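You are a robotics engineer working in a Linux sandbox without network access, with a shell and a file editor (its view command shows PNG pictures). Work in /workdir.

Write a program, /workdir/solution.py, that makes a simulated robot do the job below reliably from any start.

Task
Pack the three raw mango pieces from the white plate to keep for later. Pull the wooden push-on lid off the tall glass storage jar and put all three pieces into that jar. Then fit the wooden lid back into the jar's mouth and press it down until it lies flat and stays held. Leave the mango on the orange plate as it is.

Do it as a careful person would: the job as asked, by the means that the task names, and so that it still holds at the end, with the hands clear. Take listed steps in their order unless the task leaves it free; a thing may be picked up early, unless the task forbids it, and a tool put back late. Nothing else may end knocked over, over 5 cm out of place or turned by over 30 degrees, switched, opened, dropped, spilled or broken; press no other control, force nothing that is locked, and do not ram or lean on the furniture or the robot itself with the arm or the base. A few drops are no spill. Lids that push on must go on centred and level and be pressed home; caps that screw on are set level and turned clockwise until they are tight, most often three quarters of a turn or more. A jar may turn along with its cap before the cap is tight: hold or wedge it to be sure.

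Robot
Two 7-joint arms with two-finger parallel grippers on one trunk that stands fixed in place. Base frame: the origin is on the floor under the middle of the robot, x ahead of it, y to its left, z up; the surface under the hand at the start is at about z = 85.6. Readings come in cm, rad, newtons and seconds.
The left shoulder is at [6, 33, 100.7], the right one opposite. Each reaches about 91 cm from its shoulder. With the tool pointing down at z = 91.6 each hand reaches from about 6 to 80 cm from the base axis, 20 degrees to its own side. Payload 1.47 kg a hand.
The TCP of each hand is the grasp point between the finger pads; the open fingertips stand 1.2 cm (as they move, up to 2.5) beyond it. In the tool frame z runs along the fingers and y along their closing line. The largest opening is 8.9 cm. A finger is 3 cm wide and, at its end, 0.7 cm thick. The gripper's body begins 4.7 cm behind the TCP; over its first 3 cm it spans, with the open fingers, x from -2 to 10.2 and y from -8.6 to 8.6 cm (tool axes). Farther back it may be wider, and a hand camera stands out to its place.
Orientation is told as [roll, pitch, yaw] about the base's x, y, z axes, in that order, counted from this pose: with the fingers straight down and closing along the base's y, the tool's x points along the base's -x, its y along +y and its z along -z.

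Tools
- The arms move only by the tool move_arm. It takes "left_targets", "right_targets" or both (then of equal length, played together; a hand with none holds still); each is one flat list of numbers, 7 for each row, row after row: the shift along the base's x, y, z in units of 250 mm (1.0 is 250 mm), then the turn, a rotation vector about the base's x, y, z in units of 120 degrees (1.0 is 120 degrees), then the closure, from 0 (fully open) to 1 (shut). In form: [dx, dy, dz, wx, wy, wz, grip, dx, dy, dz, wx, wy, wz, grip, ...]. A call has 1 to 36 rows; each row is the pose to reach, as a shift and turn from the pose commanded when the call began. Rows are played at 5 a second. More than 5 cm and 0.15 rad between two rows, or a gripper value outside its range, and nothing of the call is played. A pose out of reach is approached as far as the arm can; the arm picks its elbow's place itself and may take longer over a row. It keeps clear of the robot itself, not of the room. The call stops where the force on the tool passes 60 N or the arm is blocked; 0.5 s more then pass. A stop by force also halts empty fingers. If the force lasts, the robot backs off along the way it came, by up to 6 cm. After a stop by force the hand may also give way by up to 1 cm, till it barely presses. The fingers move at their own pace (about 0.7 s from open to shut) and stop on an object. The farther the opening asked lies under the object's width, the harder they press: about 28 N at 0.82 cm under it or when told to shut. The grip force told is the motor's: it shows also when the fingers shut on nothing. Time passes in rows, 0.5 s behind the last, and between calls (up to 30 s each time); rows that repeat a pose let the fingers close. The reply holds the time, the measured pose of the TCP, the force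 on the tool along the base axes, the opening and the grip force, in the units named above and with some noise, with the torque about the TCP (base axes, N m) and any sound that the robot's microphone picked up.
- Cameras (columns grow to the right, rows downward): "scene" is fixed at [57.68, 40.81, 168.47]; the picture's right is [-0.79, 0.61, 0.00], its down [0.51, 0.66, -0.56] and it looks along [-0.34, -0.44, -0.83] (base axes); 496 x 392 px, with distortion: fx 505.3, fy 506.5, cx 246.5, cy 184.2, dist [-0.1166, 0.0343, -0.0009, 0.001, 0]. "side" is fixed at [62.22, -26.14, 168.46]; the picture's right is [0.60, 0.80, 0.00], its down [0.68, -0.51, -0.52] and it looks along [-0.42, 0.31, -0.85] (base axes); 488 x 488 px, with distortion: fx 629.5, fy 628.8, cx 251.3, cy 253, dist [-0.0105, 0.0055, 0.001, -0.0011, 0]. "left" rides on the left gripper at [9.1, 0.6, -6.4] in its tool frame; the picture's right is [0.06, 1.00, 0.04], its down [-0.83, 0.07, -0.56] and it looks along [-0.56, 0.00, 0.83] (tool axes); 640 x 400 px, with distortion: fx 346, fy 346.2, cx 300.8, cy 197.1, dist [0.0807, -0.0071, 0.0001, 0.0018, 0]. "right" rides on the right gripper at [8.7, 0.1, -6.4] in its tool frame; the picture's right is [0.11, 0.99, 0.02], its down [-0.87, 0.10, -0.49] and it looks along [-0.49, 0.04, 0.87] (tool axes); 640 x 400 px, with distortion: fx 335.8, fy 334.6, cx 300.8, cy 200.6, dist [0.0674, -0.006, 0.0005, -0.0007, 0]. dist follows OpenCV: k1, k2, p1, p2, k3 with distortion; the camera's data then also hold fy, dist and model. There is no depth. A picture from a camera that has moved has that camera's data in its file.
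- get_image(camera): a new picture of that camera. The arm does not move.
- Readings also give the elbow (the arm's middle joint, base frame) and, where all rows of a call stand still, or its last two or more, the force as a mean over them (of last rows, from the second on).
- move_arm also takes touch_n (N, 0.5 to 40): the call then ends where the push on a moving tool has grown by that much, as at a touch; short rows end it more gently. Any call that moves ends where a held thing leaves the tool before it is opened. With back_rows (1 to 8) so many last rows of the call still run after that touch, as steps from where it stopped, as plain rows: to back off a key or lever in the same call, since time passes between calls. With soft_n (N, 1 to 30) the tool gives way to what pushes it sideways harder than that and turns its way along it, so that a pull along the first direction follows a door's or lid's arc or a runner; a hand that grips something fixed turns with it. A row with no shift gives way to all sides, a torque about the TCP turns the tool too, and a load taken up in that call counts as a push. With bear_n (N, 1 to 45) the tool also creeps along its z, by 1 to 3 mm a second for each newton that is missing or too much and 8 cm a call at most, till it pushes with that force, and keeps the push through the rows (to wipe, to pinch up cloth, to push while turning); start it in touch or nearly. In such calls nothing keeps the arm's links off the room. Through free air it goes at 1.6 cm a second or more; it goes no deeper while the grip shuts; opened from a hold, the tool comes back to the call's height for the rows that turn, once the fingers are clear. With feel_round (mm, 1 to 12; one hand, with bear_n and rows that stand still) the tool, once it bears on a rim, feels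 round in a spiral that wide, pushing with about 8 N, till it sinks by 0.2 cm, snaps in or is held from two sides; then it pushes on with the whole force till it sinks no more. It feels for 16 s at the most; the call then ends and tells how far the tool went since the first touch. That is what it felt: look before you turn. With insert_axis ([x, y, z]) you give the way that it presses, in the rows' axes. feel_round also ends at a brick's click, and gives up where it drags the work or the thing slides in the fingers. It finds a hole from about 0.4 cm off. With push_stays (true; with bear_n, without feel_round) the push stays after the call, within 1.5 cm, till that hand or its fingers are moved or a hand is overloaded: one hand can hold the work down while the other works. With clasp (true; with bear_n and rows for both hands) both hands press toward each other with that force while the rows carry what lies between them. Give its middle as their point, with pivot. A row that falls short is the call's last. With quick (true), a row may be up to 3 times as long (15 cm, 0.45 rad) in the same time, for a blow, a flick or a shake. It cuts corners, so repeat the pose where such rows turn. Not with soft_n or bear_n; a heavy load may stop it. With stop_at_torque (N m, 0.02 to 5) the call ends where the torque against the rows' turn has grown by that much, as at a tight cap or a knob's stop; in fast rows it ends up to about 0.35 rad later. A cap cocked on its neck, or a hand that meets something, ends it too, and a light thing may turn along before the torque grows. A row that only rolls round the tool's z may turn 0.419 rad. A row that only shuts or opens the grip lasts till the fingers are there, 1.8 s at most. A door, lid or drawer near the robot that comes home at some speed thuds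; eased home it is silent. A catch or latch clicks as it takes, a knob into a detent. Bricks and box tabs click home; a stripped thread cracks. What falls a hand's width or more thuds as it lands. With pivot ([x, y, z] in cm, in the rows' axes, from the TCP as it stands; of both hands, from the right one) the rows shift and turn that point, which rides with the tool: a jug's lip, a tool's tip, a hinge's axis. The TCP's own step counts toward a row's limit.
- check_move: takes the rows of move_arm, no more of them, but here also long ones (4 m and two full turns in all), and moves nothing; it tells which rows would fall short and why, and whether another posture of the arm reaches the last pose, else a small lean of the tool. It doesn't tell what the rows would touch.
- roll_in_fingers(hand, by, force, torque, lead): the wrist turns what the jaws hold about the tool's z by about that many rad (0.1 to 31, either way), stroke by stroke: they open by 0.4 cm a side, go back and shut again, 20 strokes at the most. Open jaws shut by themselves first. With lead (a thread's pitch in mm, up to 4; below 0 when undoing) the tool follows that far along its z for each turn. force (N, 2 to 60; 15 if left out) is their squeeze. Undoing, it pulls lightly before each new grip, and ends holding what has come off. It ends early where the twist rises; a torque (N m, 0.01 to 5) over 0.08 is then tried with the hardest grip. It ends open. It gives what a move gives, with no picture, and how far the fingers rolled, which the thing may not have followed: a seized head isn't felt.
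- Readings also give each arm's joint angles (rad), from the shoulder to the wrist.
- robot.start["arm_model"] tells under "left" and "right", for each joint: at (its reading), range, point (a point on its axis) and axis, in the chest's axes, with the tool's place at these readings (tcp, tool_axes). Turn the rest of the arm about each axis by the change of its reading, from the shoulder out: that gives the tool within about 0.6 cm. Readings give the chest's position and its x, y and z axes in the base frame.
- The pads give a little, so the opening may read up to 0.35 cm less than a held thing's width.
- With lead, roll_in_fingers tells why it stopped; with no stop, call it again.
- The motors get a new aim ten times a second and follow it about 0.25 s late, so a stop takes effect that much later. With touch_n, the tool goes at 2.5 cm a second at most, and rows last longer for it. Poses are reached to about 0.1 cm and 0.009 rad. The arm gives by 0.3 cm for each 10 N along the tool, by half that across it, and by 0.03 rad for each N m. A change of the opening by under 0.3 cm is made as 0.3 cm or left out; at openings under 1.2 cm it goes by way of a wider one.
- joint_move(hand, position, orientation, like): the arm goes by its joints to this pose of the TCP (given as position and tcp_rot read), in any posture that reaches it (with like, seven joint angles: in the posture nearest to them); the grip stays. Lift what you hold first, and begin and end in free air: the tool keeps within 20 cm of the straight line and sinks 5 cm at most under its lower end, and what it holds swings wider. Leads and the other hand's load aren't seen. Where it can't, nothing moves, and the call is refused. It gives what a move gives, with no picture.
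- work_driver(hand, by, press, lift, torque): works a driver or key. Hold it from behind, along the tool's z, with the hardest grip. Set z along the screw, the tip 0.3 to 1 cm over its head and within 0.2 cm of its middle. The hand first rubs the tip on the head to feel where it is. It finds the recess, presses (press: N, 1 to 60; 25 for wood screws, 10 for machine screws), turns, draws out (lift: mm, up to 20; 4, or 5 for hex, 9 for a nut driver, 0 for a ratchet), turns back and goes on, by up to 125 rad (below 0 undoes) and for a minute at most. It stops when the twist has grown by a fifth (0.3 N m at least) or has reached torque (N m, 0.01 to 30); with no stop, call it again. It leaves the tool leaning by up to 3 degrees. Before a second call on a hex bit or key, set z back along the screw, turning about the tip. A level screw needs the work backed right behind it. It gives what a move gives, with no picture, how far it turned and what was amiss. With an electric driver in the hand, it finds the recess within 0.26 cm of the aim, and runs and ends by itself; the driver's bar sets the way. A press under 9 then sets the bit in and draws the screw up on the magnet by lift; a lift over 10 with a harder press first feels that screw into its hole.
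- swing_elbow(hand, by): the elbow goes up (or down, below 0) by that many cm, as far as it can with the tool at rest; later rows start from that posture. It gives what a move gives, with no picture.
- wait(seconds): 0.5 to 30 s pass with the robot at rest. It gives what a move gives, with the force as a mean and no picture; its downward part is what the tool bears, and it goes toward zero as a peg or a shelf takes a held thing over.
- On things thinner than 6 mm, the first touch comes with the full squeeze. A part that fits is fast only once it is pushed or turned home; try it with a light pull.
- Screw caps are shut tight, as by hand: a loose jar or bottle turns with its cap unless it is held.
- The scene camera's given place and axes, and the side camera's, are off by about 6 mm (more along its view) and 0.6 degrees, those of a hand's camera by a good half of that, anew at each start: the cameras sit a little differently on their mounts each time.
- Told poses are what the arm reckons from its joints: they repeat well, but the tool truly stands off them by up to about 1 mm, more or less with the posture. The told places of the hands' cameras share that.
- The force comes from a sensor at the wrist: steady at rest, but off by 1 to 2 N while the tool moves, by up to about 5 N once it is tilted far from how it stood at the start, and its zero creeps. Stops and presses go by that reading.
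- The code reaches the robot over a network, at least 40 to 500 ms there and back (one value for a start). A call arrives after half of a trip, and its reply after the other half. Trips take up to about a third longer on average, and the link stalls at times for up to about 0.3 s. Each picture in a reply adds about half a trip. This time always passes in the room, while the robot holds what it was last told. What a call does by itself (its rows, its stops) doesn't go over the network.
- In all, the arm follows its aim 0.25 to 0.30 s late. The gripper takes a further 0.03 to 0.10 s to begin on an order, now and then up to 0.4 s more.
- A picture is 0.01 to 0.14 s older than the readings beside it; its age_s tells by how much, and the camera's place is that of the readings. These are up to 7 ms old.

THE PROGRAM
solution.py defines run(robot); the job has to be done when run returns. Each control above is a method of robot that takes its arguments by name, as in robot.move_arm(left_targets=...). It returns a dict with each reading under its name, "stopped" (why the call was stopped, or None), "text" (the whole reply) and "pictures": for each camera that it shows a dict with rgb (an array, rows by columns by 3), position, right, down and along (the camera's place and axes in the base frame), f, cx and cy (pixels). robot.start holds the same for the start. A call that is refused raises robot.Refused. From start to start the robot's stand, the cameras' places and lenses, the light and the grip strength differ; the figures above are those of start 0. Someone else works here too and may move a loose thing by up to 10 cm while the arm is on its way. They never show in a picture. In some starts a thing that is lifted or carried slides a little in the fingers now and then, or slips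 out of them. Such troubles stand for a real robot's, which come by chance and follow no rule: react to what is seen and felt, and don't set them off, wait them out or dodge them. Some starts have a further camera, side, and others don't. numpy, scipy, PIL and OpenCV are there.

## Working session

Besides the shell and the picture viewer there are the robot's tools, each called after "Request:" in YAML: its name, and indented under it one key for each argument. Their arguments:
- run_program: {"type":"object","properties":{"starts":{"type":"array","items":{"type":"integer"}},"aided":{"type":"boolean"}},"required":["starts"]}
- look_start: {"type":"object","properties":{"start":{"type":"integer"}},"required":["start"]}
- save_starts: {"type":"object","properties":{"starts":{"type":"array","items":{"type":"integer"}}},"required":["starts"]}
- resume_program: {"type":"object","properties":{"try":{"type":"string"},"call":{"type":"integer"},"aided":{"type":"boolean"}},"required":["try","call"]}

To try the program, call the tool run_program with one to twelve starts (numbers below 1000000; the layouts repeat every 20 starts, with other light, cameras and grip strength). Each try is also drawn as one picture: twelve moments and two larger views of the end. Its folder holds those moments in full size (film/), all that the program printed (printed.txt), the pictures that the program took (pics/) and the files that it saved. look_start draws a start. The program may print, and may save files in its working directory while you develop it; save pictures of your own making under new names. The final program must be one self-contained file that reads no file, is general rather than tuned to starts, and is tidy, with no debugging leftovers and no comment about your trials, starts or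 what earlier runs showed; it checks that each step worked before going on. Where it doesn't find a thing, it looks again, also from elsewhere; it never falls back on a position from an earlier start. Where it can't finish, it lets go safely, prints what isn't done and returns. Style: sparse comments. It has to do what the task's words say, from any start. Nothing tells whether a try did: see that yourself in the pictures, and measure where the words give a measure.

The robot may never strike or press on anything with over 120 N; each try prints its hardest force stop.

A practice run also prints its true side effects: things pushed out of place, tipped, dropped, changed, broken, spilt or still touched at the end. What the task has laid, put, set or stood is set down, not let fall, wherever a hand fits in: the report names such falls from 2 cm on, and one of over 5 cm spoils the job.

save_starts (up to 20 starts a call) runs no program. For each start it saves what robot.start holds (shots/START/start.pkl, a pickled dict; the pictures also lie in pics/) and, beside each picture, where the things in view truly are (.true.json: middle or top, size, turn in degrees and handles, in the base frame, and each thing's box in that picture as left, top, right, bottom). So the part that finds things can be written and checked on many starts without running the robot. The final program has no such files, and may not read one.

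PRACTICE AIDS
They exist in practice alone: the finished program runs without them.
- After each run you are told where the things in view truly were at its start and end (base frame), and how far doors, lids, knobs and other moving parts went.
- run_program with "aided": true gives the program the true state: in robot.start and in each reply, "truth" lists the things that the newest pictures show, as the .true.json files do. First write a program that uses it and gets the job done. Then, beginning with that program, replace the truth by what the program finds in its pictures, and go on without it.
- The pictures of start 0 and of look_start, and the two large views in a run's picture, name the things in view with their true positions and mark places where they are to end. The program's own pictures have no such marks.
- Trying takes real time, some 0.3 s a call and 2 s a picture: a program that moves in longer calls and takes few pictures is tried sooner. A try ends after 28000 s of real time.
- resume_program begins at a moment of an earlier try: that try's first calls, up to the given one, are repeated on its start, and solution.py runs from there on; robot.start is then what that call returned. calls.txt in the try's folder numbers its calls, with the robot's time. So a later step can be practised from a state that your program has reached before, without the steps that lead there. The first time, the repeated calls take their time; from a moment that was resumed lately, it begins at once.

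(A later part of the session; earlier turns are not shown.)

```bash
cd /workdir/dev; cat build.sh; wc -l *.py; cat p0_head.py p1_view.py p2_lid.py
```

```text
#!/bin/bash
cd /workdir/dev; cat p[0-9]_*.py > ../solution.py
[ "$1" = dbg ] && cat debug.py >> ../solution.py
[ -n "$2" ] && cat $2 >> ../solution.py
python3 -c "import ast;ast.parse(open('/workdir/solution.py').read())"; wc -l ../solution.py
   17 col.py
   25 common.py
   59 debug.py
   32 fitfing.py
   21 kin.py
   30 lib0.py
   88 p0_head.py
  129 p1_view.py
  101 p2_lid.py
  134 p3_plate.py
  152 p4_hand.py
  497 p5_job.py
    7 rec.py
   13 sm.py
   14 t1.py
   32 t2.py
   25 t3.py
   14 t4.py
   16 tlid.py
   23 tlid2.py
   15 top.py
   22 tpc.py
   19 tpl.py
    2 x_hold.py
   18 x_slide.py
 1505 total
"""Pack the mango pieces from the white plate into the storage jar and shut it.

The left hand holds the jar from the side; the right hand works from above.
Lengths are in cm, angles in degrees, forces in N.
"""
from collections import namedtuple
from itertools import product

import cv2
import numpy as np
from scipy import ndimage
from scipy.optimize import least_squares
from scipy.spatial.transform import Rotation

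UP = np.array([0.0, 0.0, 1.0])
UPRIGHT = np.zeros(3)
TOOL_DOWN = np.diag([-1.0, 1.0, -1.0])
SHOULDER = {"left": np.array([6.0, 33.0, 100.7]), "right": np.array([6.0, -33.0, 100.7])}
FULL_OPEN = 8.9

# Nominal sizes: first guesses, refined by sight and touch.
COUNTER_Z = 85.6
JAR_HEIGHT = 13.0
LID_RADIUS = 4.24
LID_DISC = 1.6
LID_HEIGHT = 2.5
PLATE_RADIUS = 10.0

PIECE_COUNT = 3
LID_HOVER = 4.5

# Outline of an open finger as its own camera sees it: (x, y beyond the pad, z) in the tool frame.
FINGER_EDGES = [
    ((1.57, 0.67, -0.5), (1.57, 0.67, 0.8)),
    ((1.57, 0.58, 0.94), (1.57, 0.25, 0.94)),
    ((1.1, 0.0, 1.08), (-1.0, 0.0, 1.08)),
    ((-1.48, 0.0, 0.7), (-1.48, 0.0, -1.2)),
]

Lid = namedtuple("Lid", "top radius lean share", defaults=(UPRIGHT, 0.0))
Piece = namedtuple("Piece", "middle lengthwise width length")


class Failed(Exception):
    """A step could not be completed."""


# ---------------------------------------------------------------- geometry

def at(point, z):
    return np.array([point[0], point[1], z], float)


def heading(azimuth):
    return np.array([np.cos(np.radians(azimuth)), np.sin(np.radians(azimuth)), 0.0])


def azimuth_of(vector):
    return float(np.degrees(np.arctan2(vector[1], vector[0])))


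def apart(a, b):
    return float(np.hypot(a[0] - b[0], a[1] - b[1]))


def ring(centre, radius, count):
    angles = np.linspace(0, 2 * np.pi, count, endpoint=False)
    return centre + radius * np.c_[np.cos(angles), np.sin(angles), np.zeros(count)]


def unit(vectors):
    return vectors / np.linalg.norm(vectors, axis=-1, keepdims=True)


def swing(lean):
    """The turn that swings a plumb line toward the level vector lean, by its length."""
    return Rotation.from_rotvec(np.radians([lean[1], -lean[0], 0])).as_matrix()


def tip_length(opening):
    """How far the fingertips stand beyond the TCP; they swing forward as they shut."""
    return float(np.sqrt(5.5 ** 2 - (opening / 2 - 0.9) ** 2) - 3.06)


def softened(misfit, scale):
    """Residuals whose squares give a Cauchy loss."""
    return np.sign(misfit) * scale * np.sqrt(np.log1p((misfit / scale) ** 2))


# ---------------------------------------------------------------- cameras

class View:
    """One picture with its camera model; fix is a correction (shift, turn) in camera axes."""

    def __init__(self, picture, fix=np.zeros(6)):
        self.rgb = np.asarray(picture["rgb"], np.float32)
        self.height, self.width = self.rgb.shape[:2]
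        axes = np.array([picture["right"], picture["down"], picture["along"]], float).T
        self.position = np.array(picture["position"], float) + axes @ fix[:3]
        self.axes = axes @ Rotation.from_rotvec(fix[3:]).as_matrix()
        self.focal = np.array([picture["f"], picture.get("fy", picture["f"])], float)
        self.centre = np.array([picture["cx"], picture["cy"]], float)
        self.dist = np.array(picture.get("dist", np.zeros(5)), float)
        self.hidden = np.zeros((self.height, self.width), np.uint8)

    def distort(self, xy):
        k1, k2, p1, p2, k3 = self.dist
        x, y = xy[..., 0], xy[..., 1]
        r2 = np.minimum(x * x + y * y, 3.0)
        gain = 1 + r2 * (k1 + r2 * (k2 + r2 * k3))
        return np.stack([x * gain + 2 * p1 * x * y + p2 * (r2 + 2 * x * x),
                         y * gain + 2 * p2 * x * y + p1 * (r2 + 2 * y * y)], -1)

    def project(self, points):
        local = (points - self.position) @ self.axes
        xy = np.clip(local[..., :2] / np.maximum(local[..., 2:], 1e-3), -5, 5)
        return self.distort(xy) * self.focal + self.centre

    def rays(self, pixels):
        seen = (np.asarray(pixels, float) - self.centre) / self.focal
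        xy = seen.copy()
        for _ in range(12):
            xy += 0.9 * (seen - self.distort(xy))
        return unit(np.concatenate([xy, np.ones_like(xy[..., :1])], -1)) @ self.axes.T

    def shows(self, pixels, margin=2):
        limit = np.array([self.width, self.height]) - 1 - margin
        inside = ((pixels >= margin) & (pixels <= limit)).all(-1)
        index = np.clip(pixels, 0, limit).astype(int)
        return inside & (self.hidden[index[..., 1], index[..., 0]] == 0)

    def hide(self, points):
        if ((points - self.position) @ self.axes[:, 2]).min() > 0.5:
            cv2.fillConvexPoly(self.hidden, cv2.convexHull(self.project(points).astype(np.int32)), 1)

    def hide_fingers(self, tcp, axes, opening):
        tip = tip_length(opening)
        profile = [(-0.15, tip + 0.1), (0.9, tip + 0.1), (1.4, tip - 2), (-0.15, tip - 5.5), (1.6, tip - 5.5)]
        knuckle = [(0, tip - 3.5), (2.2, tip - 3.5), (4, tip - 5.5), (0, tip - 5.5)]
        for side in (-1, 1):
            for part in (profile, knuckle):
                corners = [(x, side * (opening / 2 + y), z) for y, z in part for x in (-1.7, 1.7)]
                self.hide(tcp + np.array(corners) @ axes.T)

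    def colours(self, blur):
        """Brightness, redness and yellowness; the last two are zero on grey."""
        rgb = cv2.GaussianBlur(self.rgb, (0, 0), blur)
        logs = np.log(rgb + 6)
        bright = rgb.mean(2)
        red, yellow = logs[..., 0] - logs[..., 1], logs[..., 1] - logs[..., 2]
        grey = (abs(red) < 0.16) & (abs(yellow) < 0.24)
        # The colour cast varies with brightness and fades where the picture is overexposed.
        steps = [70, 110, 150, 180, 205, 220, 232, 240, 246, 251, 256]
        bands = [grey & (bright >= low) & (bright < high) for low, high in zip(steps, steps[1:])]
        casts = [[np.median(c[band]) for c in (bright, red, yellow)] for band in bands if band.sum() > 1200]
        levels, red_cast, yellow_cast = np.array([cast for cast in casts if cast[0] < 255] + [[255, 0, 0]]).T
        return bright, red - np.interp(bright, levels, red_cast), yellow - np.interp(bright, levels, yellow_cast)


def sample(image, pixels):
    return ndimage.map_coordinates(image, [pixels[..., 1], pixels[..., 0]], order=1, mode="nearest")


def steepest_rise(image, pixels, normals, span):
    """Along each normal: the pixel where the image rises fastest, and the size of that step."""
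    steps = np.arange(-span - 2, span + 2.01, 0.25)
    lines = sample(image, pixels[:, None] + steps[:, None] * normals[:, None])
    slope = ndimage.gaussian_filter1d(lines, 3, axis=1, order=1)
    best = slope[:, 8:-8].argmax(1) + 8
    rows = np.arange(len(pixels))
    return pixels + steps[best, None] * normals, lines[rows, best + 8] - lines[rows, best - 8]


def finger_outline(opening):
    """Points on both fingers' outlines, the outline's direction there, and the finger's side."""
    points, tangents, sides = [], [], []
    for side in (-1, 1):
        for edge in FINGER_EDGES:
            a, b = (np.array(edge) + [0, opening / 2, 0]) * [1, side, 1]
            count = 4 + int(6 * np.linalg.norm(b - a))
            points += list(np.linspace(a, b, count))
            tangents += [side * unit(b - a)] * count
            sides += [side] * count
    return np.array(points), np.array(tangents), np.array(sides)


def calibrate(picture, tcp, axes, opening):
    """Correct a hand camera's pose by its open fingers. Returns the fix and the share that fits."""
    points, tangents, sides = finger_outline(opening)
    points, tangents = tcp + points @ axes.T, tangents @ axes.T
    view = View(picture)
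    grey = cv2.GaussianBlur(view.rgb.max(2), (0, 0), 0.7)
    pixels = view.project(points)
    normals = unit(view.project(points + 0.01 * tangents) - pixels)[:, ::-1] * [-1, 1]

    found = pixels.copy()
    light = np.clip(grey, 20, 100)
    shifts = np.mgrid[-50:51:2, -50:51:2].reshape(2, -1).T
    for side in (-1, 1):
        own = sides == side
        moved = pixels[own] + shifts[:, None]
        inner = np.maximum(sample(light, moved - 4 * normals[own]), sample(light, moved - 9 * normals[own]))
        contrast = (sample(light, moved + 4 * normals[own]) - inner) * view.shows(moved)
        found[own] += shifts[contrast.sum(1).argmax()]

    def misfit(fix):
        return ((View(picture, fix).project(points) - found) * normals).sum(1)

    spread = np.array([0.2, 0.2, 0.5, 0.002, 0.002, 0.003])
    fix, good = np.zeros(6), view.shows(found)
    for span in (7, 4, 3, 3):
        fix = least_squares(lambda f: np.r_[misfit(f)[good], 0.5 * f / spread], fix,
                            loss="soft_l1", f_scale=0.5, x_scale=spread).x
        found, step = steepest_rise(grey, View(picture, fix).project(points), normals, span)
        good = view.shows(found, 4) & (step > 20)
    return fix, (good & (abs(misfit(fix)) < 1)).sum() / max(view.shows(found, 4).sum(), 60)


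# ---------------------------------------------------------------- the lid

# Side of the wooden disc with its rounded edge: (depth under the top, radius less the full one).
LID_PROFILE = np.array([(0, -0.4), (0.03, -0.25), (0.12, -0.12), (0.25, -0.03),
                        (0.4, 0), (0.8, 0), (1.2, 0), (LID_DISC, -0.02)])


def woodiness(view):
    bright, red, yellow = view.colours(0.8)
    tint = np.clip(yellow + np.clip(red, -0.1, 0.2), 0, 0.7)
    return tint * np.clip((0.5 - red) / 0.2, 0, 1) * np.clip((bright - 25) / 25, 0, 1)


def lid_misfit(origins, rays, lid):
    """How far each ray passes outside the lid, in about pixels."""
    turn = swing(lid.lean)
    origins, rays = (origins - lid.top) @ turn, rays @ turn
    reach = -(LID_PROFILE[:, 0] + origins[:, 2:]) / np.minimum(rays[:, 2:], -0.02)
    offset = origins[:, None, :2] + reach[..., None] * rays[:, None, :2]
    distance = np.linalg.norm(offset, axis=2) + 1e-9
    outward = (offset * rays[:, None, :2]).sum(2) / distance
    slant = abs(rays[:, 2:]) / np.hypot(outward, rays[:, 2:])
    gap = ((distance - lid.radius - LID_PROFILE[:, 1]) * slant).min(1)
    return 330 * gap / np.linalg.norm(origins, axis=1)


def lid_edges(view, wood, lid, span):
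    """Rays to the wood's edge near where the lid should show, and how much of it is in view."""
    circles = np.vstack([ring(-depth * UP, lid.radius + less, 60) for depth, less in LID_PROFILE])
    outline = view.project(lid.top + circles @ swing(lid.lean).T)
    hull = cv2.convexHull(outline.astype(np.float32))[:, 0].astype(float)
    hull = np.vstack([hull, hull[:1]])
    length = np.r_[0, np.linalg.norm(np.diff(hull, axis=0), axis=1).cumsum()]
    places = np.linspace(0, length[-1], 100, endpoint=False)
    pixels = np.c_[np.interp(places, length, hull[:, 0]), np.interp(places, length, hull[:, 1])]
    inward = unit(np.roll(pixels, -1, 0) - np.roll(pixels, 1, 0) + 1e-9)[:, ::-1] * [-1, 1]
    usable = view.shows(pixels, 4)
    if unit(view.position - lid.top)[2] < 0.5:
        # Seen from low down, the plug shows under the disc.
        usable &= inward[:, 1] > -0.4
    found, step = steepest_rise(wood, pixels, inward, span)
    return view.rays(found[usable & (step > 0.06)]), usable.sum()


def fit_lid(views, guess, spans, free_radius=False, free_lean=False):
    """Fit the lid's outline in the views; its share tells how much of the outline fits."""
    def varied(change):
        return Lid(guess.top + change[:3], guess.radius + free_radius * change[3] / 5,
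                   guess.lean + free_lean * 10 * at(change[4:], 0))

    woods = [woodiness(view) for view in views]
    change = np.zeros(6)
    for span in spans:
        edges = [lid_edges(view, wood, varied(change), span) for view, wood in zip(views, woods)]
        rays = np.vstack([e[0] for e in edges])
        origins = np.vstack([np.tile(view.position, (len(e[0]), 1)) for view, e in zip(views, edges)])
        if len(rays) < 20:
            return guess._replace(share=0.0)
        change = least_squares(lambda c: np.r_[softened(lid_misfit(origins, rays, varied(c)), span / 4), c[3:]],
                               change, max_nfev=25).x
    lid = varied(change)
    close = abs(lid_misfit(origins, rays, lid)) < 1.8
    return lid._replace(share=close.sum() / max(sum(e[1] for e in edges), 55 * len(views)))


def lid_candidates(view, radius, may_lean=False):
    """Wood-coloured discs of the lid's shape, each with its brightness against the picture's."""
    wood = woodiness(view)
    bright = view.rgb.mean(2)
    compass = ring(np.zeros(3), 1, 48)[:, :2]
    result = []
    for level in (0.2, 0.36):
        mask = cv2.morphologyEx((wood > level).astype(np.uint8), cv2.MORPH_CLOSE, np.ones((3, 3)))
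        depth = cv2.distanceTransform(np.pad(mask, 1), cv2.DIST_L2, 5)[1:-1, 1:-1].copy()
        for _ in range(8):
            _, size, _, seed = cv2.minMaxLoc(depth)
            if size < 10:
                break
            cv2.circle(depth, seed, int(1.5 * size), 0, -1)
            if any(np.linalg.norm(view.project(lid.top) - seed) < size for lid, _ in result):
                continue
            lines = np.array(seed) + np.arange(0, 3 * size)[:, None] * compass[:, None]
            lengths = (sample(mask.astype(np.float32), lines) < 0.5).argmax(1)
            border = lines[np.arange(len(lines)), lengths]
            usable = (lengths > 0) & view.shows(border)
            if usable.sum() < 20:
                continue
            rays = view.rays(border[usable])
            origins = np.tile(view.position, (len(rays), 1))
            spread = np.percentile(np.linalg.norm(rays - view.rays(seed), axis=1), 60)
            rough = least_squares(lambda top: softened(lid_misfit(origins, rays, Lid(top, radius)), 2),
                                  view.position + view.rays(seed) * radius / spread + 0.7 * UP, max_nfev=25)
            if np.median(abs(rough.fun)) > 2.2:
                continue
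            lid = fit_lid([view], Lid(rough.x, radius), (8, 5, 3), free_lean=may_lean)
            if lid.share > 0.65:
                patch = sample(bright, np.array(seed) + 0.6 * size * compass)
                result.append((lid, np.median(patch) / np.percentile(bright, 75)))
    return sorted(result, key=lambda candidate: -candidate[1])
```

```bash
cd /workdir/dev; cat p3_plate.py p4_hand.py
```

```text
# ---------------------------------------------------------------- the counter and the plate

CELL = 0.25


def floor_grid(middle, half_size, z, cell=CELL):
    steps = np.arange(-half_size, half_size, cell)
    x, y = np.meshgrid(middle[0] + steps, middle[1] + steps, indexing="ij")
    return np.stack([x, y, np.full_like(x, z)], -1)


def from_above(view, grid, blur):
    """The view's colour channels laid out on a level grid, and where the grid is in sight."""
    pixels = view.project(grid).astype(np.float32)
    maps = [cv2.remap(channel, pixels[..., 0], pixels[..., 1], cv2.INTER_LINEAR, borderMode=cv2.BORDER_REPLICATE)
            for channel in view.colours(blur)]
    return (*maps, view.shows(pixels))


def average(image, kernel):
    return cv2.filter2D(image.astype(np.float32), -1, kernel.astype(np.float32), borderType=cv2.BORDER_CONSTANT)


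def find_plate(view, near, counter_z):
    """The best round, white, plate-sized rim. Returns its middle and a score up to 1."""
    grid = floor_grid(near, 48, counter_z + 1.9)
    bright, red, yellow, seen = from_above(view, grid, 0.8)
    gx, gy = np.gradient(cv2.GaussianBlur(np.log(bright + 10), (0, 0), 0.7))
    weight = seen / (gx * gx + gy * gy + 0.012 ** 2)
    white = seen & (abs(red) < 0.13) & (abs(yellow) < 0.17) & (bright > 0.75 * np.median(view.rgb))

    dx, dy = np.mgrid[-48:49, -48:49] * CELL
    distance, angle = np.hypot(dx, dy), np.arctan2(dy, dx)
    score = np.zeros_like(bright)
    for radius in PLATE_RADIUS * np.array([0.93, 0.96, 0.99, 1.02, 1.05]):
        rim = np.exp(-0.5 * ((distance - radius) / 0.18) ** 2)
        rim /= rim.sum()
        along = (average((gx * gx - gy * gy) * weight, rim * np.cos(2 * angle))
                 + average(2 * gx * gy * weight, rim * np.sin(2 * angle)))
        score = np.maximum(score, along / np.maximum(average(seen, rim), 0.6))
    disc = distance < 0.85 * PLATE_RADIUS
    score *= average(white, disc) > 0.7 * average(seen, disc) + 1
    best = np.unravel_index(score.argmax(), score.shape)
    return at(grid[best], counter_z), float(score[best])


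def round_kernel(size):
    return cv2.getStructuringElement(cv2.MORPH_ELLIPSE, (size, size))


def free_counter(views, plate):
    """A grid round the plate and each point's distance from all that isn't bare counter."""
    grid = floor_grid(plate, 45, plate[2])
    from_plate = np.linalg.norm(grid - plate, axis=2)
    bare = np.zeros(from_plate.shape, bool)
    for view in views:
        bright, red, yellow, seen = from_above(view, grid, 1.0)
        smooth = np.log(cv2.medianBlur(bright.astype(np.uint8), 5) + 10.0)
        edges = np.hypot(*np.gradient(smooth)) > 0.045
        bare |= seen & ~edges & (abs(red) < 0.18) & (abs(yellow) < 0.2) & (bright > 0.42 * np.median(view.rgb))
    bare &= from_plate > PLATE_RADIUS + 0.5
    clearance = CELL * cv2.distanceTransform(np.pad(bare, 1).astype(np.uint8), cv2.DIST_L2, 5)[1:-1, 1:-1]
    regions, _ = ndimage.label(clearance > 1.2)
    beside_plate = np.isin(regions, regions[(from_plate < PLATE_RADIUS + 3) & (regions > 0)])
    return grid, clearance * beside_plate


def measure_pieces(points, camera, may_split=True):
    """The piece that covers these points of the ground, or two if they touch."""
    directions = ring(np.zeros(3), 1, 72)[:36]
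    spans = points @ directions.T
    middle = at((spans.max(0) + spans.min(0)) @ directions / len(directions), points[0, 2])
    # Seen at a slant, a piece's height stretches its outline.
    sight = middle - camera
    widths = np.ptp(spans, axis=0) - 0.7 * abs(directions @ sight / sight[2])
    if widths.max() < 2.9:
        across = ndimage.gaussian_filter1d(widths, 2, mode="wrap").argmin()
        return [Piece(middle, azimuth_of(directions[across]) + 90, widths[across], widths.max())]
    if not may_split:
        return []
    half = (points - middle) @ directions[widths.argmax()] > 0
    return measure_pieces(points[half], camera, False) + measure_pieces(points[~half], camera, False)


def find_pieces(view, near, counter_z):
    """Pale green blobs of a mango piece's size on a grey or white ground, away from anything orange."""
    cell = 0.1
    grid = floor_grid(near, 24, counter_z + 1.1, cell)
    bright, red, yellow, seen = from_above(view, grid, 1.0)
    seen &= bright > 22
    coloured = seen & ((abs(red) > 0.2) | (yellow > 0.3) & (red > 0.09))
    levels = np.where(seen, np.clip(100 + 400 * yellow, 0, 255), 100).astype(np.uint8)
    tint = (levels - cv2.medianBlur(levels, 51).astype(np.float32)) / 400 * (seen & (red < 0.1))
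    # Weighted by brightness, lit flesh, shaded flesh and skin stand out about equally.
    even = tint * (bright + 20) / 170
    orange = ndimage.binary_opening(seen & (bright > 40) & (red > 0.42), round_kernel(5))
    from_orange = cell * cv2.distanceTransform((~orange).astype(np.uint8), cv2.DIST_L2, 5)

    faint = ndimage.binary_opening(cv2.GaussianBlur(even, (0, 0), 1) > 0.035, round_kernel(3))
    blobs, _ = ndimage.label(ndimage.binary_dilation(faint, round_kernel(5)))
    pieces = []
    for label, box in enumerate(ndimage.find_objects(blobs), 1):
        blob = blobs[box] == label
        if tint[box][blob].max() < 0.13:
            continue
        level = np.median(even[box][blob & faint[box]])
        solid = ndimage.binary_fill_holes(blob & (even[box] > 0.7 * level - 0.015))
        parts, count = ndimage.label(ndimage.binary_opening(solid, round_kernel(3)))
        for own in (parts == part for part in range(1, count + 1)):
            if not 0.8 < own.sum() * cell ** 2 < 9 or from_orange[box][own].min() < 2.5:
                continue
            around = ring(at(np.argwhere(own).mean(0) + [box[0].start, box[1].start], 0), 2.2 / cell, 36)[:, 1::-1]
            plain_ground = sample(coloured * 1.0, around).mean() < 0.35 and sample(seen * 1.0, around).mean() > 0.55
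            green = tint[box][own].mean() > 0.07 and red[box][own].mean() < np.median(sample(red, around)) - 0.006
            if plain_ground and green:
                pieces += measure_pieces(grid[box][own], view.position)
    return pieces


def plan_grip(piece, others, twist):
    """Place, yaw and opening that take the piece across its width and spare its neighbours."""
    spines = [other.middle + part * other.length * heading(other.lengthwise)
              for other in others for part in (-0.25, 0, 0.25)]
    plans = []
    for turn, slide, play in product(range(-90, 90, 15), (0, -0.5, 0.5, -1, 1), (2.4, 1.2)):
        yaw = (piece.lengthwise + twist + turn + 330) % 180 - 330
        place = piece.middle + slide * heading(yaw)
        opening = play + max(piece.width, piece.length * abs(np.sin(np.radians(turn + twist))), 1)
        in_the_way = sum(abs((point - place) @ heading(yaw)) < 2.1
                         and abs((point - place) @ heading(yaw + 90)) < opening / 2 + 1.5 for point in spines)
        plans.append((5 * in_the_way + abs(turn) / 25 + abs(slide) - play / 2, place, yaw, opening))
    return min(plans, key=lambda plan: plan[0])[1:]


# ---------------------------------------------------------------- the hands

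def tool_axes(yaw, lean=UPRIGHT):
    """Fingers down and turned by yaw, then swung by lean."""
    return swing(lean) @ Rotation.from_euler("z", yaw, degrees=True).as_matrix() @ TOOL_DOWN


def outward(position):
    return unit(at(position - SHOULDER["right"], 0))


def reachable(position, lean=0.0):
    """Whether the right hand gets there with its fingers leaning outward by that much."""
    sin, cos = np.sin(np.radians(lean)), np.cos(np.radians(lean))
    offset = position - SHOULDER["right"]
    out = np.linalg.norm(offset[..., :2], axis=-1) - 24.7 * sin - 7.6 * cos
    return np.hypot(out, offset[..., 2] + 24.7 * cos - 7.6 * sin) < 64


def least_lean(position):
    return outward(position) * next((lean for lean in range(0, 60, 3) if reachable(position, lean)), 60)


class Hand:
    def __init__(self, robot, side, readings):
        self.robot, self.side, self.readings = robot, side, readings
        self.closure = 0.0
        self.camera_fix = np.zeros(6)
        self.lens = self.gaze = None
        self.aim = self.pose()

    def read(self, name):
        return np.array(self.readings[f"{self.side}_{name}"], float)

    @property
    def position(self):
        return self.read("position")

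    @property
    def axes(self):
        return Rotation.from_euler("xyz", self.read("tcp_rot")).as_matrix() @ TOOL_DOWN

    @property
    def opening(self):
        return float(self.read("width"))

    @property
    def force(self):
        return self.read("contact_force")

    def holds(self, least, most):
        return least < self.opening < most and self.read("gripper_force") > 3

    def pose(self):
        """Position, yaw within the wrist's own range of turn, and lean."""
        fingers = self.axes[:, 2]
        lean = heading(azimuth_of(fingers)) * np.degrees(np.arctan2(np.hypot(*fingers[:2]), -fingers[2]))
        upright = Rotation.from_rotvec(np.radians(np.cross(UP, lean))).apply(self.axes[:, 0])
        lowest = -340 if self.side == "right" else -20
        return self.position, (azimuth_of(-upright) - lowest) % 360 + lowest, lean

    def send(self, rows, **options):
        """Returns why the call was stopped, or None."""
        targets = [float(value) for row in rows for value in (*row, self.closure)]
        reply = self.robot.move_arm(**{f"{self.side}_targets": targets}, **options)
        self.readings.update(reply)
        if reply["stopped"]:
            self.aim = self.pose()
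        return reply["stopped"]

    def move(self, position, yaw=None, lean=None, step=4.5, **options):
        """Go in a straight line. Returns False if a touch ended the move."""
        start, yaw_now, lean_now = self.aim
        if lean is None:
            lean = lean_now if yaw is None else UPRIGHT
        if yaw is None:
            yaw = yaw_now
        turn = abs(yaw - yaw_now) + np.linalg.norm(lean - lean_now)
        count = int(max(np.linalg.norm(position - start) / step, turn / 8)) + 1
        path = [(start + s * (position - start),
                 tool_axes(yaw_now + s * (yaw - yaw_now), lean_now + s * (lean - lean_now)))
                for s in np.linspace(0, 1, count + 1)]
        # No single call turns by more than half a turn.
        batch = 21 if turn > 170 else 36
        for first in range(0, count, batch):
            origin, axes = path[first]
            rows = [np.r_[(p - origin) / 25, Rotation.from_matrix(r @ axes.T).as_rotvec(degrees=True) / 120]
                    for p, r in path[first + 1:first + 1 + batch]]
            stop = self.send(rows, **options)
            if stop and "left the tool" in stop:
                return self.move(position, yaw, lean, step, **options)
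            if stop and ("touch_n" not in options or "blocked" in stop):
                raise Failed(f"the {self.side} arm met an obstacle")
            if stop:
                return False
        self.aim = (position, yaw, lean) if np.linalg.norm(self.position - position) < 1.5 else self.pose()
        return True

    def shift(self, offset, **options):
        return self.move(self.aim[0] + offset, **options)

    def reach(self, position, yaw, **options):
        """Move with the fingers as nearly upright as the arm's length allows."""
        return self.move(position, yaw, least_lean(position), **options)

    def rise_to(self, z):
        position, yaw, lean = self.aim
        if position[2] < z - 0.3:
            self.move(at(position, z), yaw, least_lean(at(position, z)) if self.side == "right" else lean)

    def raise_elbow(self):
        """A high elbow keeps the forearm off the counter while the hand lies level."""
        lacking = SHOULDER[self.side][2] + 28 - self.read("elbow")[2]
        if lacking > 3:
            self.readings.update(self.robot.swing_elbow(hand=self.side, by=float(min(lacking, 30))))
            self.aim = self.pose()

    def set_opening(self, opening, wait=True):
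        self.closure = float(np.clip(1 - opening / FULL_OPEN, 0, 1))
        if wait and self.send(np.zeros((2, 6))):
            self.send(np.zeros((2, 6)))

    def picture(self):
        return self.robot.get_image(camera=self.side)["pictures"][self.side]

    def look(self, picture=None):
        view = View(picture or self.picture(), self.camera_fix)
        view.hide_fingers(self.position, self.axes, self.opening)
        return view

    def calibrate_camera(self):
        """Returns the view that served."""
        picture = self.robot.start["pictures"].get(self.side)
        if self.opening < FULL_OPEN - 0.2:
            self.set_opening(FULL_OPEN)
            picture = None
        best = -1
        for retry in range(3):
            if retry:
                self.shift(np.array([-4.0, 3.0 if self.side == "left" else -3.0, 0.0]))
            if retry or picture is None:
                picture = self.picture()
            fix, share = calibrate(picture, self.position, self.axes, self.opening)
            if share > best:
                self.camera_fix, best = fix, share
            if best > 0.75:
                break
        view = self.look(picture)
        self.lens, self.gaze = (view.position - self.position) @ self.axes, view.axes[:, 2] @ self.axes
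        return view
```

```bash
cd /workdir/dev; cat p5_job.py
```

```text
# ---------------------------------------------------------------- the job

class Packing:
    def __init__(self, robot):
        readings = dict(robot.start)
        self.left = Hand(robot, "left", readings)
        self.right = Hand(robot, "right", readings)
        self.jar = None  # middle of the lid's top with the jar shut
        self.first_place = None
        self.radius = LID_RADIUS
        self.counter_z = COUNTER_Z
        self.approach = -70.0  # azimuth in which the left hand points at the jar
        self.plate = None
        self.lid = None  # as last seen; None while it has to be looked for
        self.opened = False
        self.packed = 0
        self.shut = False

    @property
    def jar_yaw(self):
        """Turns the right hand's camera away from the left hand."""
        return self.approach - 180

    @property
    def travel_z(self):
        """The right fingertips, and what they hold, clear the open jar."""
        return self.jar[2] + 3.2

    def do(self):
        views = [hand.calibrate_camera() for hand in (self.left, self.right)]
        self.locate_jar(views)
        self.plate = max((find_plate(view, self.jar, self.counter_z) for view in views), key=lambda p: p[1])[0]
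        self.hold_jar()
        self.bring_jar_in_reach()
        self.open_jar()
        self.fill_jar()
        self.close_jar()

    # ------------------------------------------------------------ looking

    def view_of(self, target, distance, turn=0):
        """Aim the right camera at the target and take a picture."""
        hand, yaw = self.right, self.jar_yaw + turn
        lowest = self.counter_z + JAR_HEIGHT + 4
        for angle in range(0, 61, 3):
            lean = angle * outward(target)
            position = target - tool_axes(yaw, lean) @ (hand.lens + distance * hand.gaze)
            position[2] = max(position[2], lowest)
            if reachable(position, angle):
                break
        hand.rise_to(lowest - 3)
        hand.move(position, yaw, lean)
        return hand.look()

    def look_around(self, distance):
        """Views along the way between jar and plate and beyond, each with the spot it shows."""
        along = heading(self.approach)
        for turn in (0, -45, 45):
            for spot in (self.plate, at(self.jar, self.counter_z) + 4 * along, self.plate + 16 * along):
                yield self.view_of(spot, distance, turn), spot

    def locate_jar(self, views):
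        """The storage jar's lid is paler and stands higher than the pickle jar's."""
        spots = [(45, 5), (62, 5), (42, -12), (42, 20), (62, -12)]
        height = self.counter_z + JAR_HEIGHT
        while True:
            found = [(min(lid.top[2] - height, 1) + 6 * lid.share + 6 * paleness, lid.top)
                     for view in views for lid, paleness in lid_candidates(view, self.radius)
                     if -2.2 < lid.top[2] - height < 4]
            if found:
                self.jar = max(found, key=lambda f: f[0])[1]
                return
            if not spots:
                raise Failed("the storage jar was not found")
            self.left.rise_to(self.counter_z + 28)
            self.left.move(at((40, 32), self.left.position[2]))
            views = [self.view_of(at(spots.pop(0), height), 36)]

    def track_lid(self, views, guess, tolerance=1.5):
        """The lid at about the guessed height, even if it has been moved; None if it isn't seen."""
        def guesses():
            yield guess
            for view in views:
                yield from (lid for lid, _ in lid_candidates(view, self.radius))

        for start in guesses():
            lid = fit_lid(views, start, (14, 6, 3, 3), free_radius=len(views) > 1, free_lean=start.lean.any())
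            if lid.share > 0.65 and abs(lid.top[2] - guess.top[2]) < tolerance:
                return lid
        return None

    def survey(self):
        """Look at the white plate, following it if it has been moved."""
        for distance, turn in ((30, 0), (40, 25), (48, -25), (55, 0)):
            view = self.view_of(self.plate if distance < 50 else at(self.jar, self.counter_z), distance, turn)
            plate, score = find_plate(view, self.plate, self.counter_z)
            if score > 0.5:
                moved, self.plate = apart(plate, self.plate), plate
                return self.view_of(plate, 30) if moved > 3 or distance > 30 else view
        raise Failed("the white plate was not found")

    # ------------------------------------------------------------ the jar

    def holds_jar(self):
        return self.left.holds(2 * self.radius - 0.7, FULL_OPEN)

    def choose_approach(self):
        """From the left, with the wrist well clear of its own shoulder."""
        self.approach = next((azimuth for azimuth in range(-65, -95, -2)
                              if apart(self.jar - 34 * heading(azimuth), SHOULDER["left"]) > 27), -95)

    def beside_jar(self, gap, depth=5.5, **options):
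        along = heading(self.approach)
        self.left.raise_elbow()
        return self.left.move(self.jar - gap * along - depth * UP, self.approach + 180, 90 * along, **options)

    def jar_stayed(self, views):
        """Measure the jar anew; False if it is gone or has moved far."""
        lid = self.track_lid(views, Lid(self.jar, self.radius), 2.5)
        if lid is None:
            return False
        if abs(lid.radius - self.radius) > 0.06:
            self.radius = lid.radius
        moved, self.jar = apart(lid.top, self.jar), lid.top
        self.counter_z = lid.top[2] - JAR_HEIGHT * self.radius / LID_RADIUS
        return moved < 2.5

    def hold_jar(self):
        for _ in range(6):
            if self.try_holding_jar():
                self.first_place = self.jar
                return
            self.release_jar()
            self.right.shift(12 * heading(self.approach))
            self.left.rise_to(self.counter_z + 22)
            self.locate_jar([self.view_of(self.jar, 38)])
        raise Failed("the jar could not be held")

    def try_holding_jar(self):
        left, right = self.left, self.right
        self.choose_approach()
        along = heading(self.approach)
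        if left.axes[2, 2] < -0.7:
            left.move(self.jar - 18 * along + 16 * UP, self.approach + 180)
        left.move(self.jar - 11 * along + 9 * UP, self.approach + 180, 90 * along)
        if abs(right.aim[1] - self.jar_yaw) > 60:
            right.move(np.minimum(self.jar + [-4, -22, 14], [50, 0, np.inf]), self.jar_yaw)
        if not self.jar_stayed([self.view_of(self.jar, 25)]):
            return False
        if not all(self.beside_jar(10, depth, step=0.5, touch_n=10) for depth in (-1, 5.5)):
            return False
        if not self.jar_stayed([left.look(), right.look()]) or not self.beside_jar(6, step=0.5, touch_n=6):
            return False
        lid = self.track_lid([right.look()], Lid(self.jar, self.radius))
        if lid is None or apart(lid.top, self.jar) > 0.6 or not self.beside_jar(0.25, step=0.5, touch_n=6):
            return False
        left.set_opening(0)
        return self.holds_jar()

    def release_jar(self):
        left = self.left
        if left.closure > 0:
            left.set_opening(FULL_OPEN)
        gap = apart(left.position, self.jar)
        if gap < 9 and left.position[2] < self.jar[2] + 4:
            left.shift((gap - 10) * heading(self.approach), step=1.5)

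    def slide_jar(self, target):
        """Slide the held jar over the counter."""
        left = self.left
        before = left.position
        left.shift(at(target - self.jar, 0.05), step=0.5, touch_n=8)
        self.jar = self.jar + at(left.position - before, 0)
        if not self.holds_jar():
            raise Failed("the jar slipped from the hand")

    def bring_jar_in_reach(self):
        hover = self.jar[2] + LID_HOVER
        if reachable(at(self.jar, hover)):
            return
        views = [self.right.look(), self.survey()]
        grid, clearance = free_counter(views, self.plate)
        way = np.linalg.norm((grid - self.jar)[..., :2], axis=2)
        usable = reachable(grid + (hover - self.plate[2]) * UP) & (way < 24)
        usable &= np.linalg.norm(grid - self.plate, axis=2) > PLATE_RADIUS + 7
        score = np.where(usable, 4 * np.minimum(clearance, 5.5) - way, -np.inf)
        best = np.unravel_index(score.argmax(), score.shape)
        if not usable[best] or clearance[best] < 3:
            raise Failed("the jar is out of reach and there is no room to draw it closer")
        self.slide_jar(grid[best])

    def make_room_at(self, target):
        """Draw the jar back if it stands too close for a grip at the target."""
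        along = heading(self.approach)
        back = next(way for way in np.arange(0, 30, 0.5) if apart(self.jar - way * along, target) > 12)
        if back > 0:
            self.slide_jar(self.jar - back * along)

    def clear_of_left_hand(self, target):
        offset = target - self.jar
        return offset @ heading(self.approach) > -1 or abs(offset @ heading(self.approach + 90)) > 18

    # ------------------------------------------------------------ the lid

    def holds_lid(self):
        return self.right.holds(2 * self.radius - 0.8, FULL_OPEN)

    def on_jar(self, lid):
        return np.linalg.norm(lid.top - self.jar) < 4.5

    def search_lid(self):
        """A stray lid lies low down or on the storage jar, perhaps aslant; three views must agree."""
        def plausible(lid):
            return lid.share > 0.65 and (0.5 < lid.top[2] - self.counter_z < 6.5 or self.on_jar(lid))

        for view, _ in self.look_around(36):
            for lid, _ in lid_candidates(view, self.radius, may_lean=True):
                if not plausible(lid):
                    continue
                views = [view] + [self.view_of(lid.top, 25, turn) for turn in (45, -45)]
                lid = fit_lid(views, Lid(lid.top, self.radius), (24, 14, 6, 3), free_lean=True)
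                if plausible(lid):
                    return lid if np.linalg.norm(lid.lean) > 4 else lid._replace(lean=UPRIGHT)
        raise Failed("the lid was not found")

    def over_lid(self, height, yaw, nudge=0, **options):
        """Bring the TCP to that height on the lid's axis."""
        lean = self.lid.lean
        place = self.lid.top + height * swing(lean)[:, 2] + nudge
        return self.right.move(place, yaw, lean if lean.any() else least_lean(place), **options)

    def hover_over_lid(self, yaw):
        """Centre the open hand over the lid, following it if it has moved. False if the way is barred."""
        hand = self.right
        hand.set_opening(FULL_OPEN, wait=False)
        for _ in range(5):
            self.lid = self.lid or self.search_lid()
            if not self.on_jar(self.lid):
                if not self.clear_of_left_hand(self.lid.top):
                    raise Failed("the lid lies under the left arm")
                self.make_room_at(self.lid.top)
            if apart(hand.position, self.lid.top) > 2 or abs(hand.aim[1] - yaw) > 5:
                hand.rise_to(self.travel_z)
                self.over_lid(max(LID_HOVER, self.travel_z + 2 - self.lid.top[2]), yaw)
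            if not self.over_lid(LID_HOVER, yaw, step=0.5, touch_n=5):
                return False
            guess, self.lid = self.lid, self.track_lid([hand.look()], self.lid)
            if self.lid and np.linalg.norm(self.lid.top - guess.top) < 0.8:
                return True
        raise Failed("the lid could not be located")

    def grip_lid(self):
        hand = self.right
        turns, nudge = [0, -55, 55, 100], np.zeros(3)
        for _ in range(8):
            yaw = self.jar_yaw + turns[0]
            if self.hover_over_lid(yaw) and self.over_lid(1.9, yaw, nudge, step=0.5, touch_n=4):
                # On the jar, the fingertips must end above the glass.
                self.over_lid(-0.3 if self.on_jar(self.lid) else -0.65, yaw, nudge, step=0.3, touch_n=4)
                if hand.position[2] < self.lid.top[2] + 0.45:
                    hand.set_opening(0)
                    if self.holds_lid():
                        return
                    hand.set_opening(FULL_OPEN)
                elif np.linalg.norm(nudge) < 0.2:
                    # A fingertip has landed on the lid; the torque tells which.
                    across = hand.axes[:, 1]
                    nudge = nudge + 0.15 * across * np.sign(np.cross(UP, hand.read("moment")) @ across)
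                    continue
            turns, nudge = turns[1:] + turns[:1], np.zeros(3)
        raise Failed("the lid could not be gripped")

    def lid_in_hand(self):
        """Where the held lid's top is, from the TCP; it may have slid toward the fingertips."""
        hand = self.right
        view = hand.look()
        fits = [fit_lid([view], Lid(hand.position + height * UP, self.radius), (16, 8, 4, 3)) for height in (0.4, -0.8)]
        lid = max(fits, key=lambda fit: fit.share)
        return lid.top - hand.position if lid.share > 0.5 else 0.4 * UP

    def carry_lid_over(self, target):
        """Grip the lid, draw it straight up and take it over the target. False if that fails."""
        hand = self.right
        self.grip_lid()
        if not self.opened:
            self.jar = at(hand.position + self.lid_in_hand(), self.lid.top[2])
        grip = hand.position
        hand.shift(3.5 * UP, step=0.5, touch_n=45)
        if hand.force[2] < -10:
            hand.move(grip, step=0.3, touch_n=40)
            hand.set_opening(FULL_OPEN)
        if not self.holds_lid():
            return False
        self.opened, self.lid = True, None
        hand.rise_to(self.travel_z)
        hand.reach(at(target, self.travel_z), self.jar_yaw)
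        return self.holds_lid()

    def parking_spot(self):
        """Bare counter beside the plate, with room for the hand."""
        views = [self.survey()]
        for side in (-90, -130, -50):
            views.append(self.view_of(self.plate + 17 * heading(side), 34))
            grid, clearance = free_counter(views, self.plate)
            from_jar = (grid - self.jar)[..., :2]
            usable = reachable(grid + 9 * UP) & (from_jar @ heading(self.approach)[:2] > 14) & (clearance > 6)
            usable &= np.linalg.norm((grid - SHOULDER["right"])[..., :2], axis=2) > 24
            if usable.any():
                score = np.where(usable, 12 * np.minimum(clearance, 8) - np.linalg.norm(from_jar, axis=2), -np.inf)
                return grid[np.unravel_index(score.argmax(), score.shape)]
        raise Failed("there is no room to lay the lid down")

    def lay_lid_down(self, spot):
        hand = self.right
        hand.reach(spot + (LID_HEIGHT + 6) * UP, self.jar_yaw)
        hand.reach(spot + (LID_HEIGHT - 1.5) * UP, self.jar_yaw, step=0.4, touch_n=3)
        if self.holds_lid():
            self.lid = Lid(spot + LID_HEIGHT * UP, self.radius)
            hand.set_opening(FULL_OPEN)
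        hand.rise_to(self.travel_z)
        return self.lid is not None

    def open_jar(self):
        spot = self.parking_spot()
        self.lid = Lid(self.jar, self.radius)
        for _ in range(6):
            if self.carry_lid_over(spot) and self.lay_lid_down(spot):
                return
        raise Failed("the lid could not be taken off and laid aside")

    def set_lid_in_mouth(self):
        """Lower the held lid into the jar, allowing for how it sits in the fingers."""
        hand = self.right
        seat = self.jar - self.lid_in_hand()
        if not self.holds_lid():
            return False
        hand.move(seat + 1.4 * UP, self.jar_yaw, step=0.4, touch_n=6)
        hand.move(seat - 0.9 * UP, self.jar_yaw, step=0.2, touch_n=10)
        hand.set_opening(FULL_OPEN)
        self.lid = Lid(self.jar, self.radius)
        return self.hover_over_lid(self.jar_yaw) and np.linalg.norm(self.lid.top - self.jar) < 1.2

    def press_lid(self, force):
        """Press on the lid's middle with the fingertips, then see whether it sits as it first did."""
        hand = self.right
        hand.set_opening(3, wait=False)
        hand.move(self.jar + LID_HOVER * UP, self.jar_yaw)
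        hand.move(self.jar + 0.3 * UP, self.jar_yaw, step=0.2, touch_n=force)
        hand.move(self.jar + LID_HOVER * UP, self.jar_yaw, step=1)
        self.lid = Lid(self.jar, self.radius)
        if not self.hover_over_lid(self.jar_yaw) or self.lid.lean.any():
            return False
        return apart(self.lid.top, self.jar) < 0.4 and self.lid.top[2] - self.jar[2] < 0.12

    def close_jar(self):
        for _ in range(6):
            if self.carry_lid_over(self.jar) and self.set_lid_in_mouth():
                self.shut = self.press_lid(25) or self.press_lid(40)
            if self.shut:
                return
        raise Failed("the lid did not go home")

    # ------------------------------------------------------------ the pieces

    def holds_piece(self):
        return self.right.holds(0.55, 3)

    def pieces_in(self, view, near):
        """The pieces outside the jar, nearest first."""
        pieces = [piece for piece in find_pieces(view, near, self.counter_z)
                  if apart(piece.middle, self.jar) > self.radius + 0.3 and self.clear_of_left_hand(piece.middle)]
        return sorted(pieces, key=lambda piece: apart(piece.middle, near))

    def loose_pieces(self):
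        """The pieces on the white plate or, if some are missing, those that have strayed from it."""
        self.right.set_opening(FULL_OPEN, wait=False)
        view = self.survey()
        pieces = [piece for piece in self.pieces_in(view, self.plate) if apart(piece.middle, self.plate) < PLATE_RADIUS]
        if pieces or self.packed >= PIECE_COUNT:
            return pieces
        return next(filter(None, (self.pieces_in(view, spot) for view, spot in self.look_around(27))), [])

    def fill_jar(self):
        misses = 0
        while misses < 12:
            pieces = self.loose_pieces()
            if not pieces:
                return
            pieces.insert(0, pieces.pop(misses % len(pieces)))
            if self.pick_piece(pieces, twist=(0, 0, 0, 30, -30)[misses % 5]) and self.put_piece_in():
                self.packed += 1
            else:
                misses += 1
        if self.packed < PIECE_COUNT:
            raise Failed("a mango piece could not be picked up")

    def pick_piece(self, pieces, twist):
        """Pick up the first of the pieces, after closer looks from above and from the grip's place."""
        hand = self.right
        self.make_room_at(pieces[0].middle)
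        slant = np.arcsin(-hand.gaze[0]) - np.radians(16)
        aside = hand.lens[0] - (self.travel_z - self.counter_z - hand.lens[2]) * np.tan(slant)
        hand.reach(at(pieces[0].middle + aside * heading(self.jar_yaw), self.travel_z), self.jar_yaw)
        grip = None
        for _ in range(4):
            seen = self.pieces_in(hand.look(), pieces[0].middle)
            moved = apart(seen[0].middle, pieces[0].middle) if seen else np.inf
            if grip and moved < 0.6:
                self.grip_piece(*grip)
            if grip and not 0.6 <= moved < 2.5:
                break
            if moved < 2.5:
                pieces = seen
            grip = place, yaw, opening = plan_grip(pieces[0], pieces[1:], twist)
            hand.set_opening(opening, wait=False)
            hand.rise_to(self.travel_z - 1)
            hand.reach(at(place, self.travel_z - 1), yaw)
            if not hand.reach(at(place, self.counter_z + 7), yaw, step=0.5, touch_n=5):
                break
        hand.rise_to(self.travel_z - 1)
        return self.holds_piece()

    def grip_piece(self, place, yaw, opening):
        """Feel for the ground beside the piece, then shut in small steps till it is just held."""
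        hand = self.right
        tip = tip_length(hand.opening)
        hand.reach(at(place, self.counter_z + tip - 0.6), yaw, step=0.3, touch_n=2.5)
        ground = np.interp(apart(place, self.plate) / PLATE_RADIUS, [0.42, 0.75, 1.25, 1.35], [0.65, 2, 2, 0.3])
        landed_on_top = hand.position[2] - tip - self.counter_z > ground + 0.65
        hand.shift(0.3 * UP)
        if landed_on_top:
            return
        for width in np.arange(opening - 1, 0.5, -0.32):
            hand.set_opening(width)
            if hand.read("gripper_force") > 6 or hand.force[2] > 5:
                break
        if not self.holds_piece():
            hand.set_opening(opening)
        hand.shift(2 * UP, step=0.7)

    def put_piece_in(self):
        """Let the piece go as deep in the jar as the hand fits. False if it is lost on the way."""
        hand = self.right
        gate = at(self.jar + 10 * unit(at(hand.position - self.jar, 0)), self.travel_z)
        rim = self.jar - LID_DISC * UP
        for waypoint in (gate, at(self.jar, self.travel_z)):
            hand.reach(waypoint, self.jar_yaw)
            if not self.holds_piece():
                return False
        if not hand.move(rim - 3 * UP, self.jar_yaw, step=0.4, touch_n=3):
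            hand.shift(0.4 * UP)
        if hand.position[2] > rim[2] + 1.5:
            raise Failed("the fingers did not go into the jar")
        hand.set_opening(max(hand.opening, 1) + 0.45)
        hand.move(rim + 1.5 * UP, self.jar_yaw, step=2)
        hand.set_opening(3.2)
        hand.rise_to(self.travel_z + 1)
        return True

    # ------------------------------------------------------------ the end

    def withdraw_right(self):
        """Set down whatever the hand still holds, and take it clear."""
        hand = self.right
        if hand.holds(0.5, FULL_OPEN):
            hand.move(at(hand.position, self.counter_z), step=0.4, touch_n=3)
            hand.set_opening(hand.opening + 0.6)
        if self.jar is not None:
            hand.rise_to(self.travel_z + 1)
            if apart(hand.position, self.jar) < 12:
                hand.shift(16 * heading(self.approach - 40) + 3 * UP)

    def withdraw_left(self):
        """Leave the jar where it stood, and take the hand clear."""
        if self.holds_jar() and apart(self.jar, self.first_place) > 1.5:
            self.slide_jar(self.first_place)
        if self.jar is not None:
            self.release_jar()
            self.left.rise_to(self.counter_z + 22)

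    def not_done(self):
        steps = [(self.opened, "taking the lid off"),
                 (self.packed >= PIECE_COUNT, f"packing the mango ({self.packed} of {PIECE_COUNT} pieces put in)"),
                 (self.shut, "pressing the lid home")]
        return [step for done, step in steps if not done]


def run(robot):
    job = Packing(robot)
    for stage in (job.do, job.withdraw_right, job.withdraw_left):
        try:
            stage()
        except (Failed, robot.Refused) as reason:
            print(f"Stopped: {reason}.")
    missing = job.not_done()
    print(f"Not done: {'; '.join(missing)}." if missing else "The mango is packed and the lid is home.")
```

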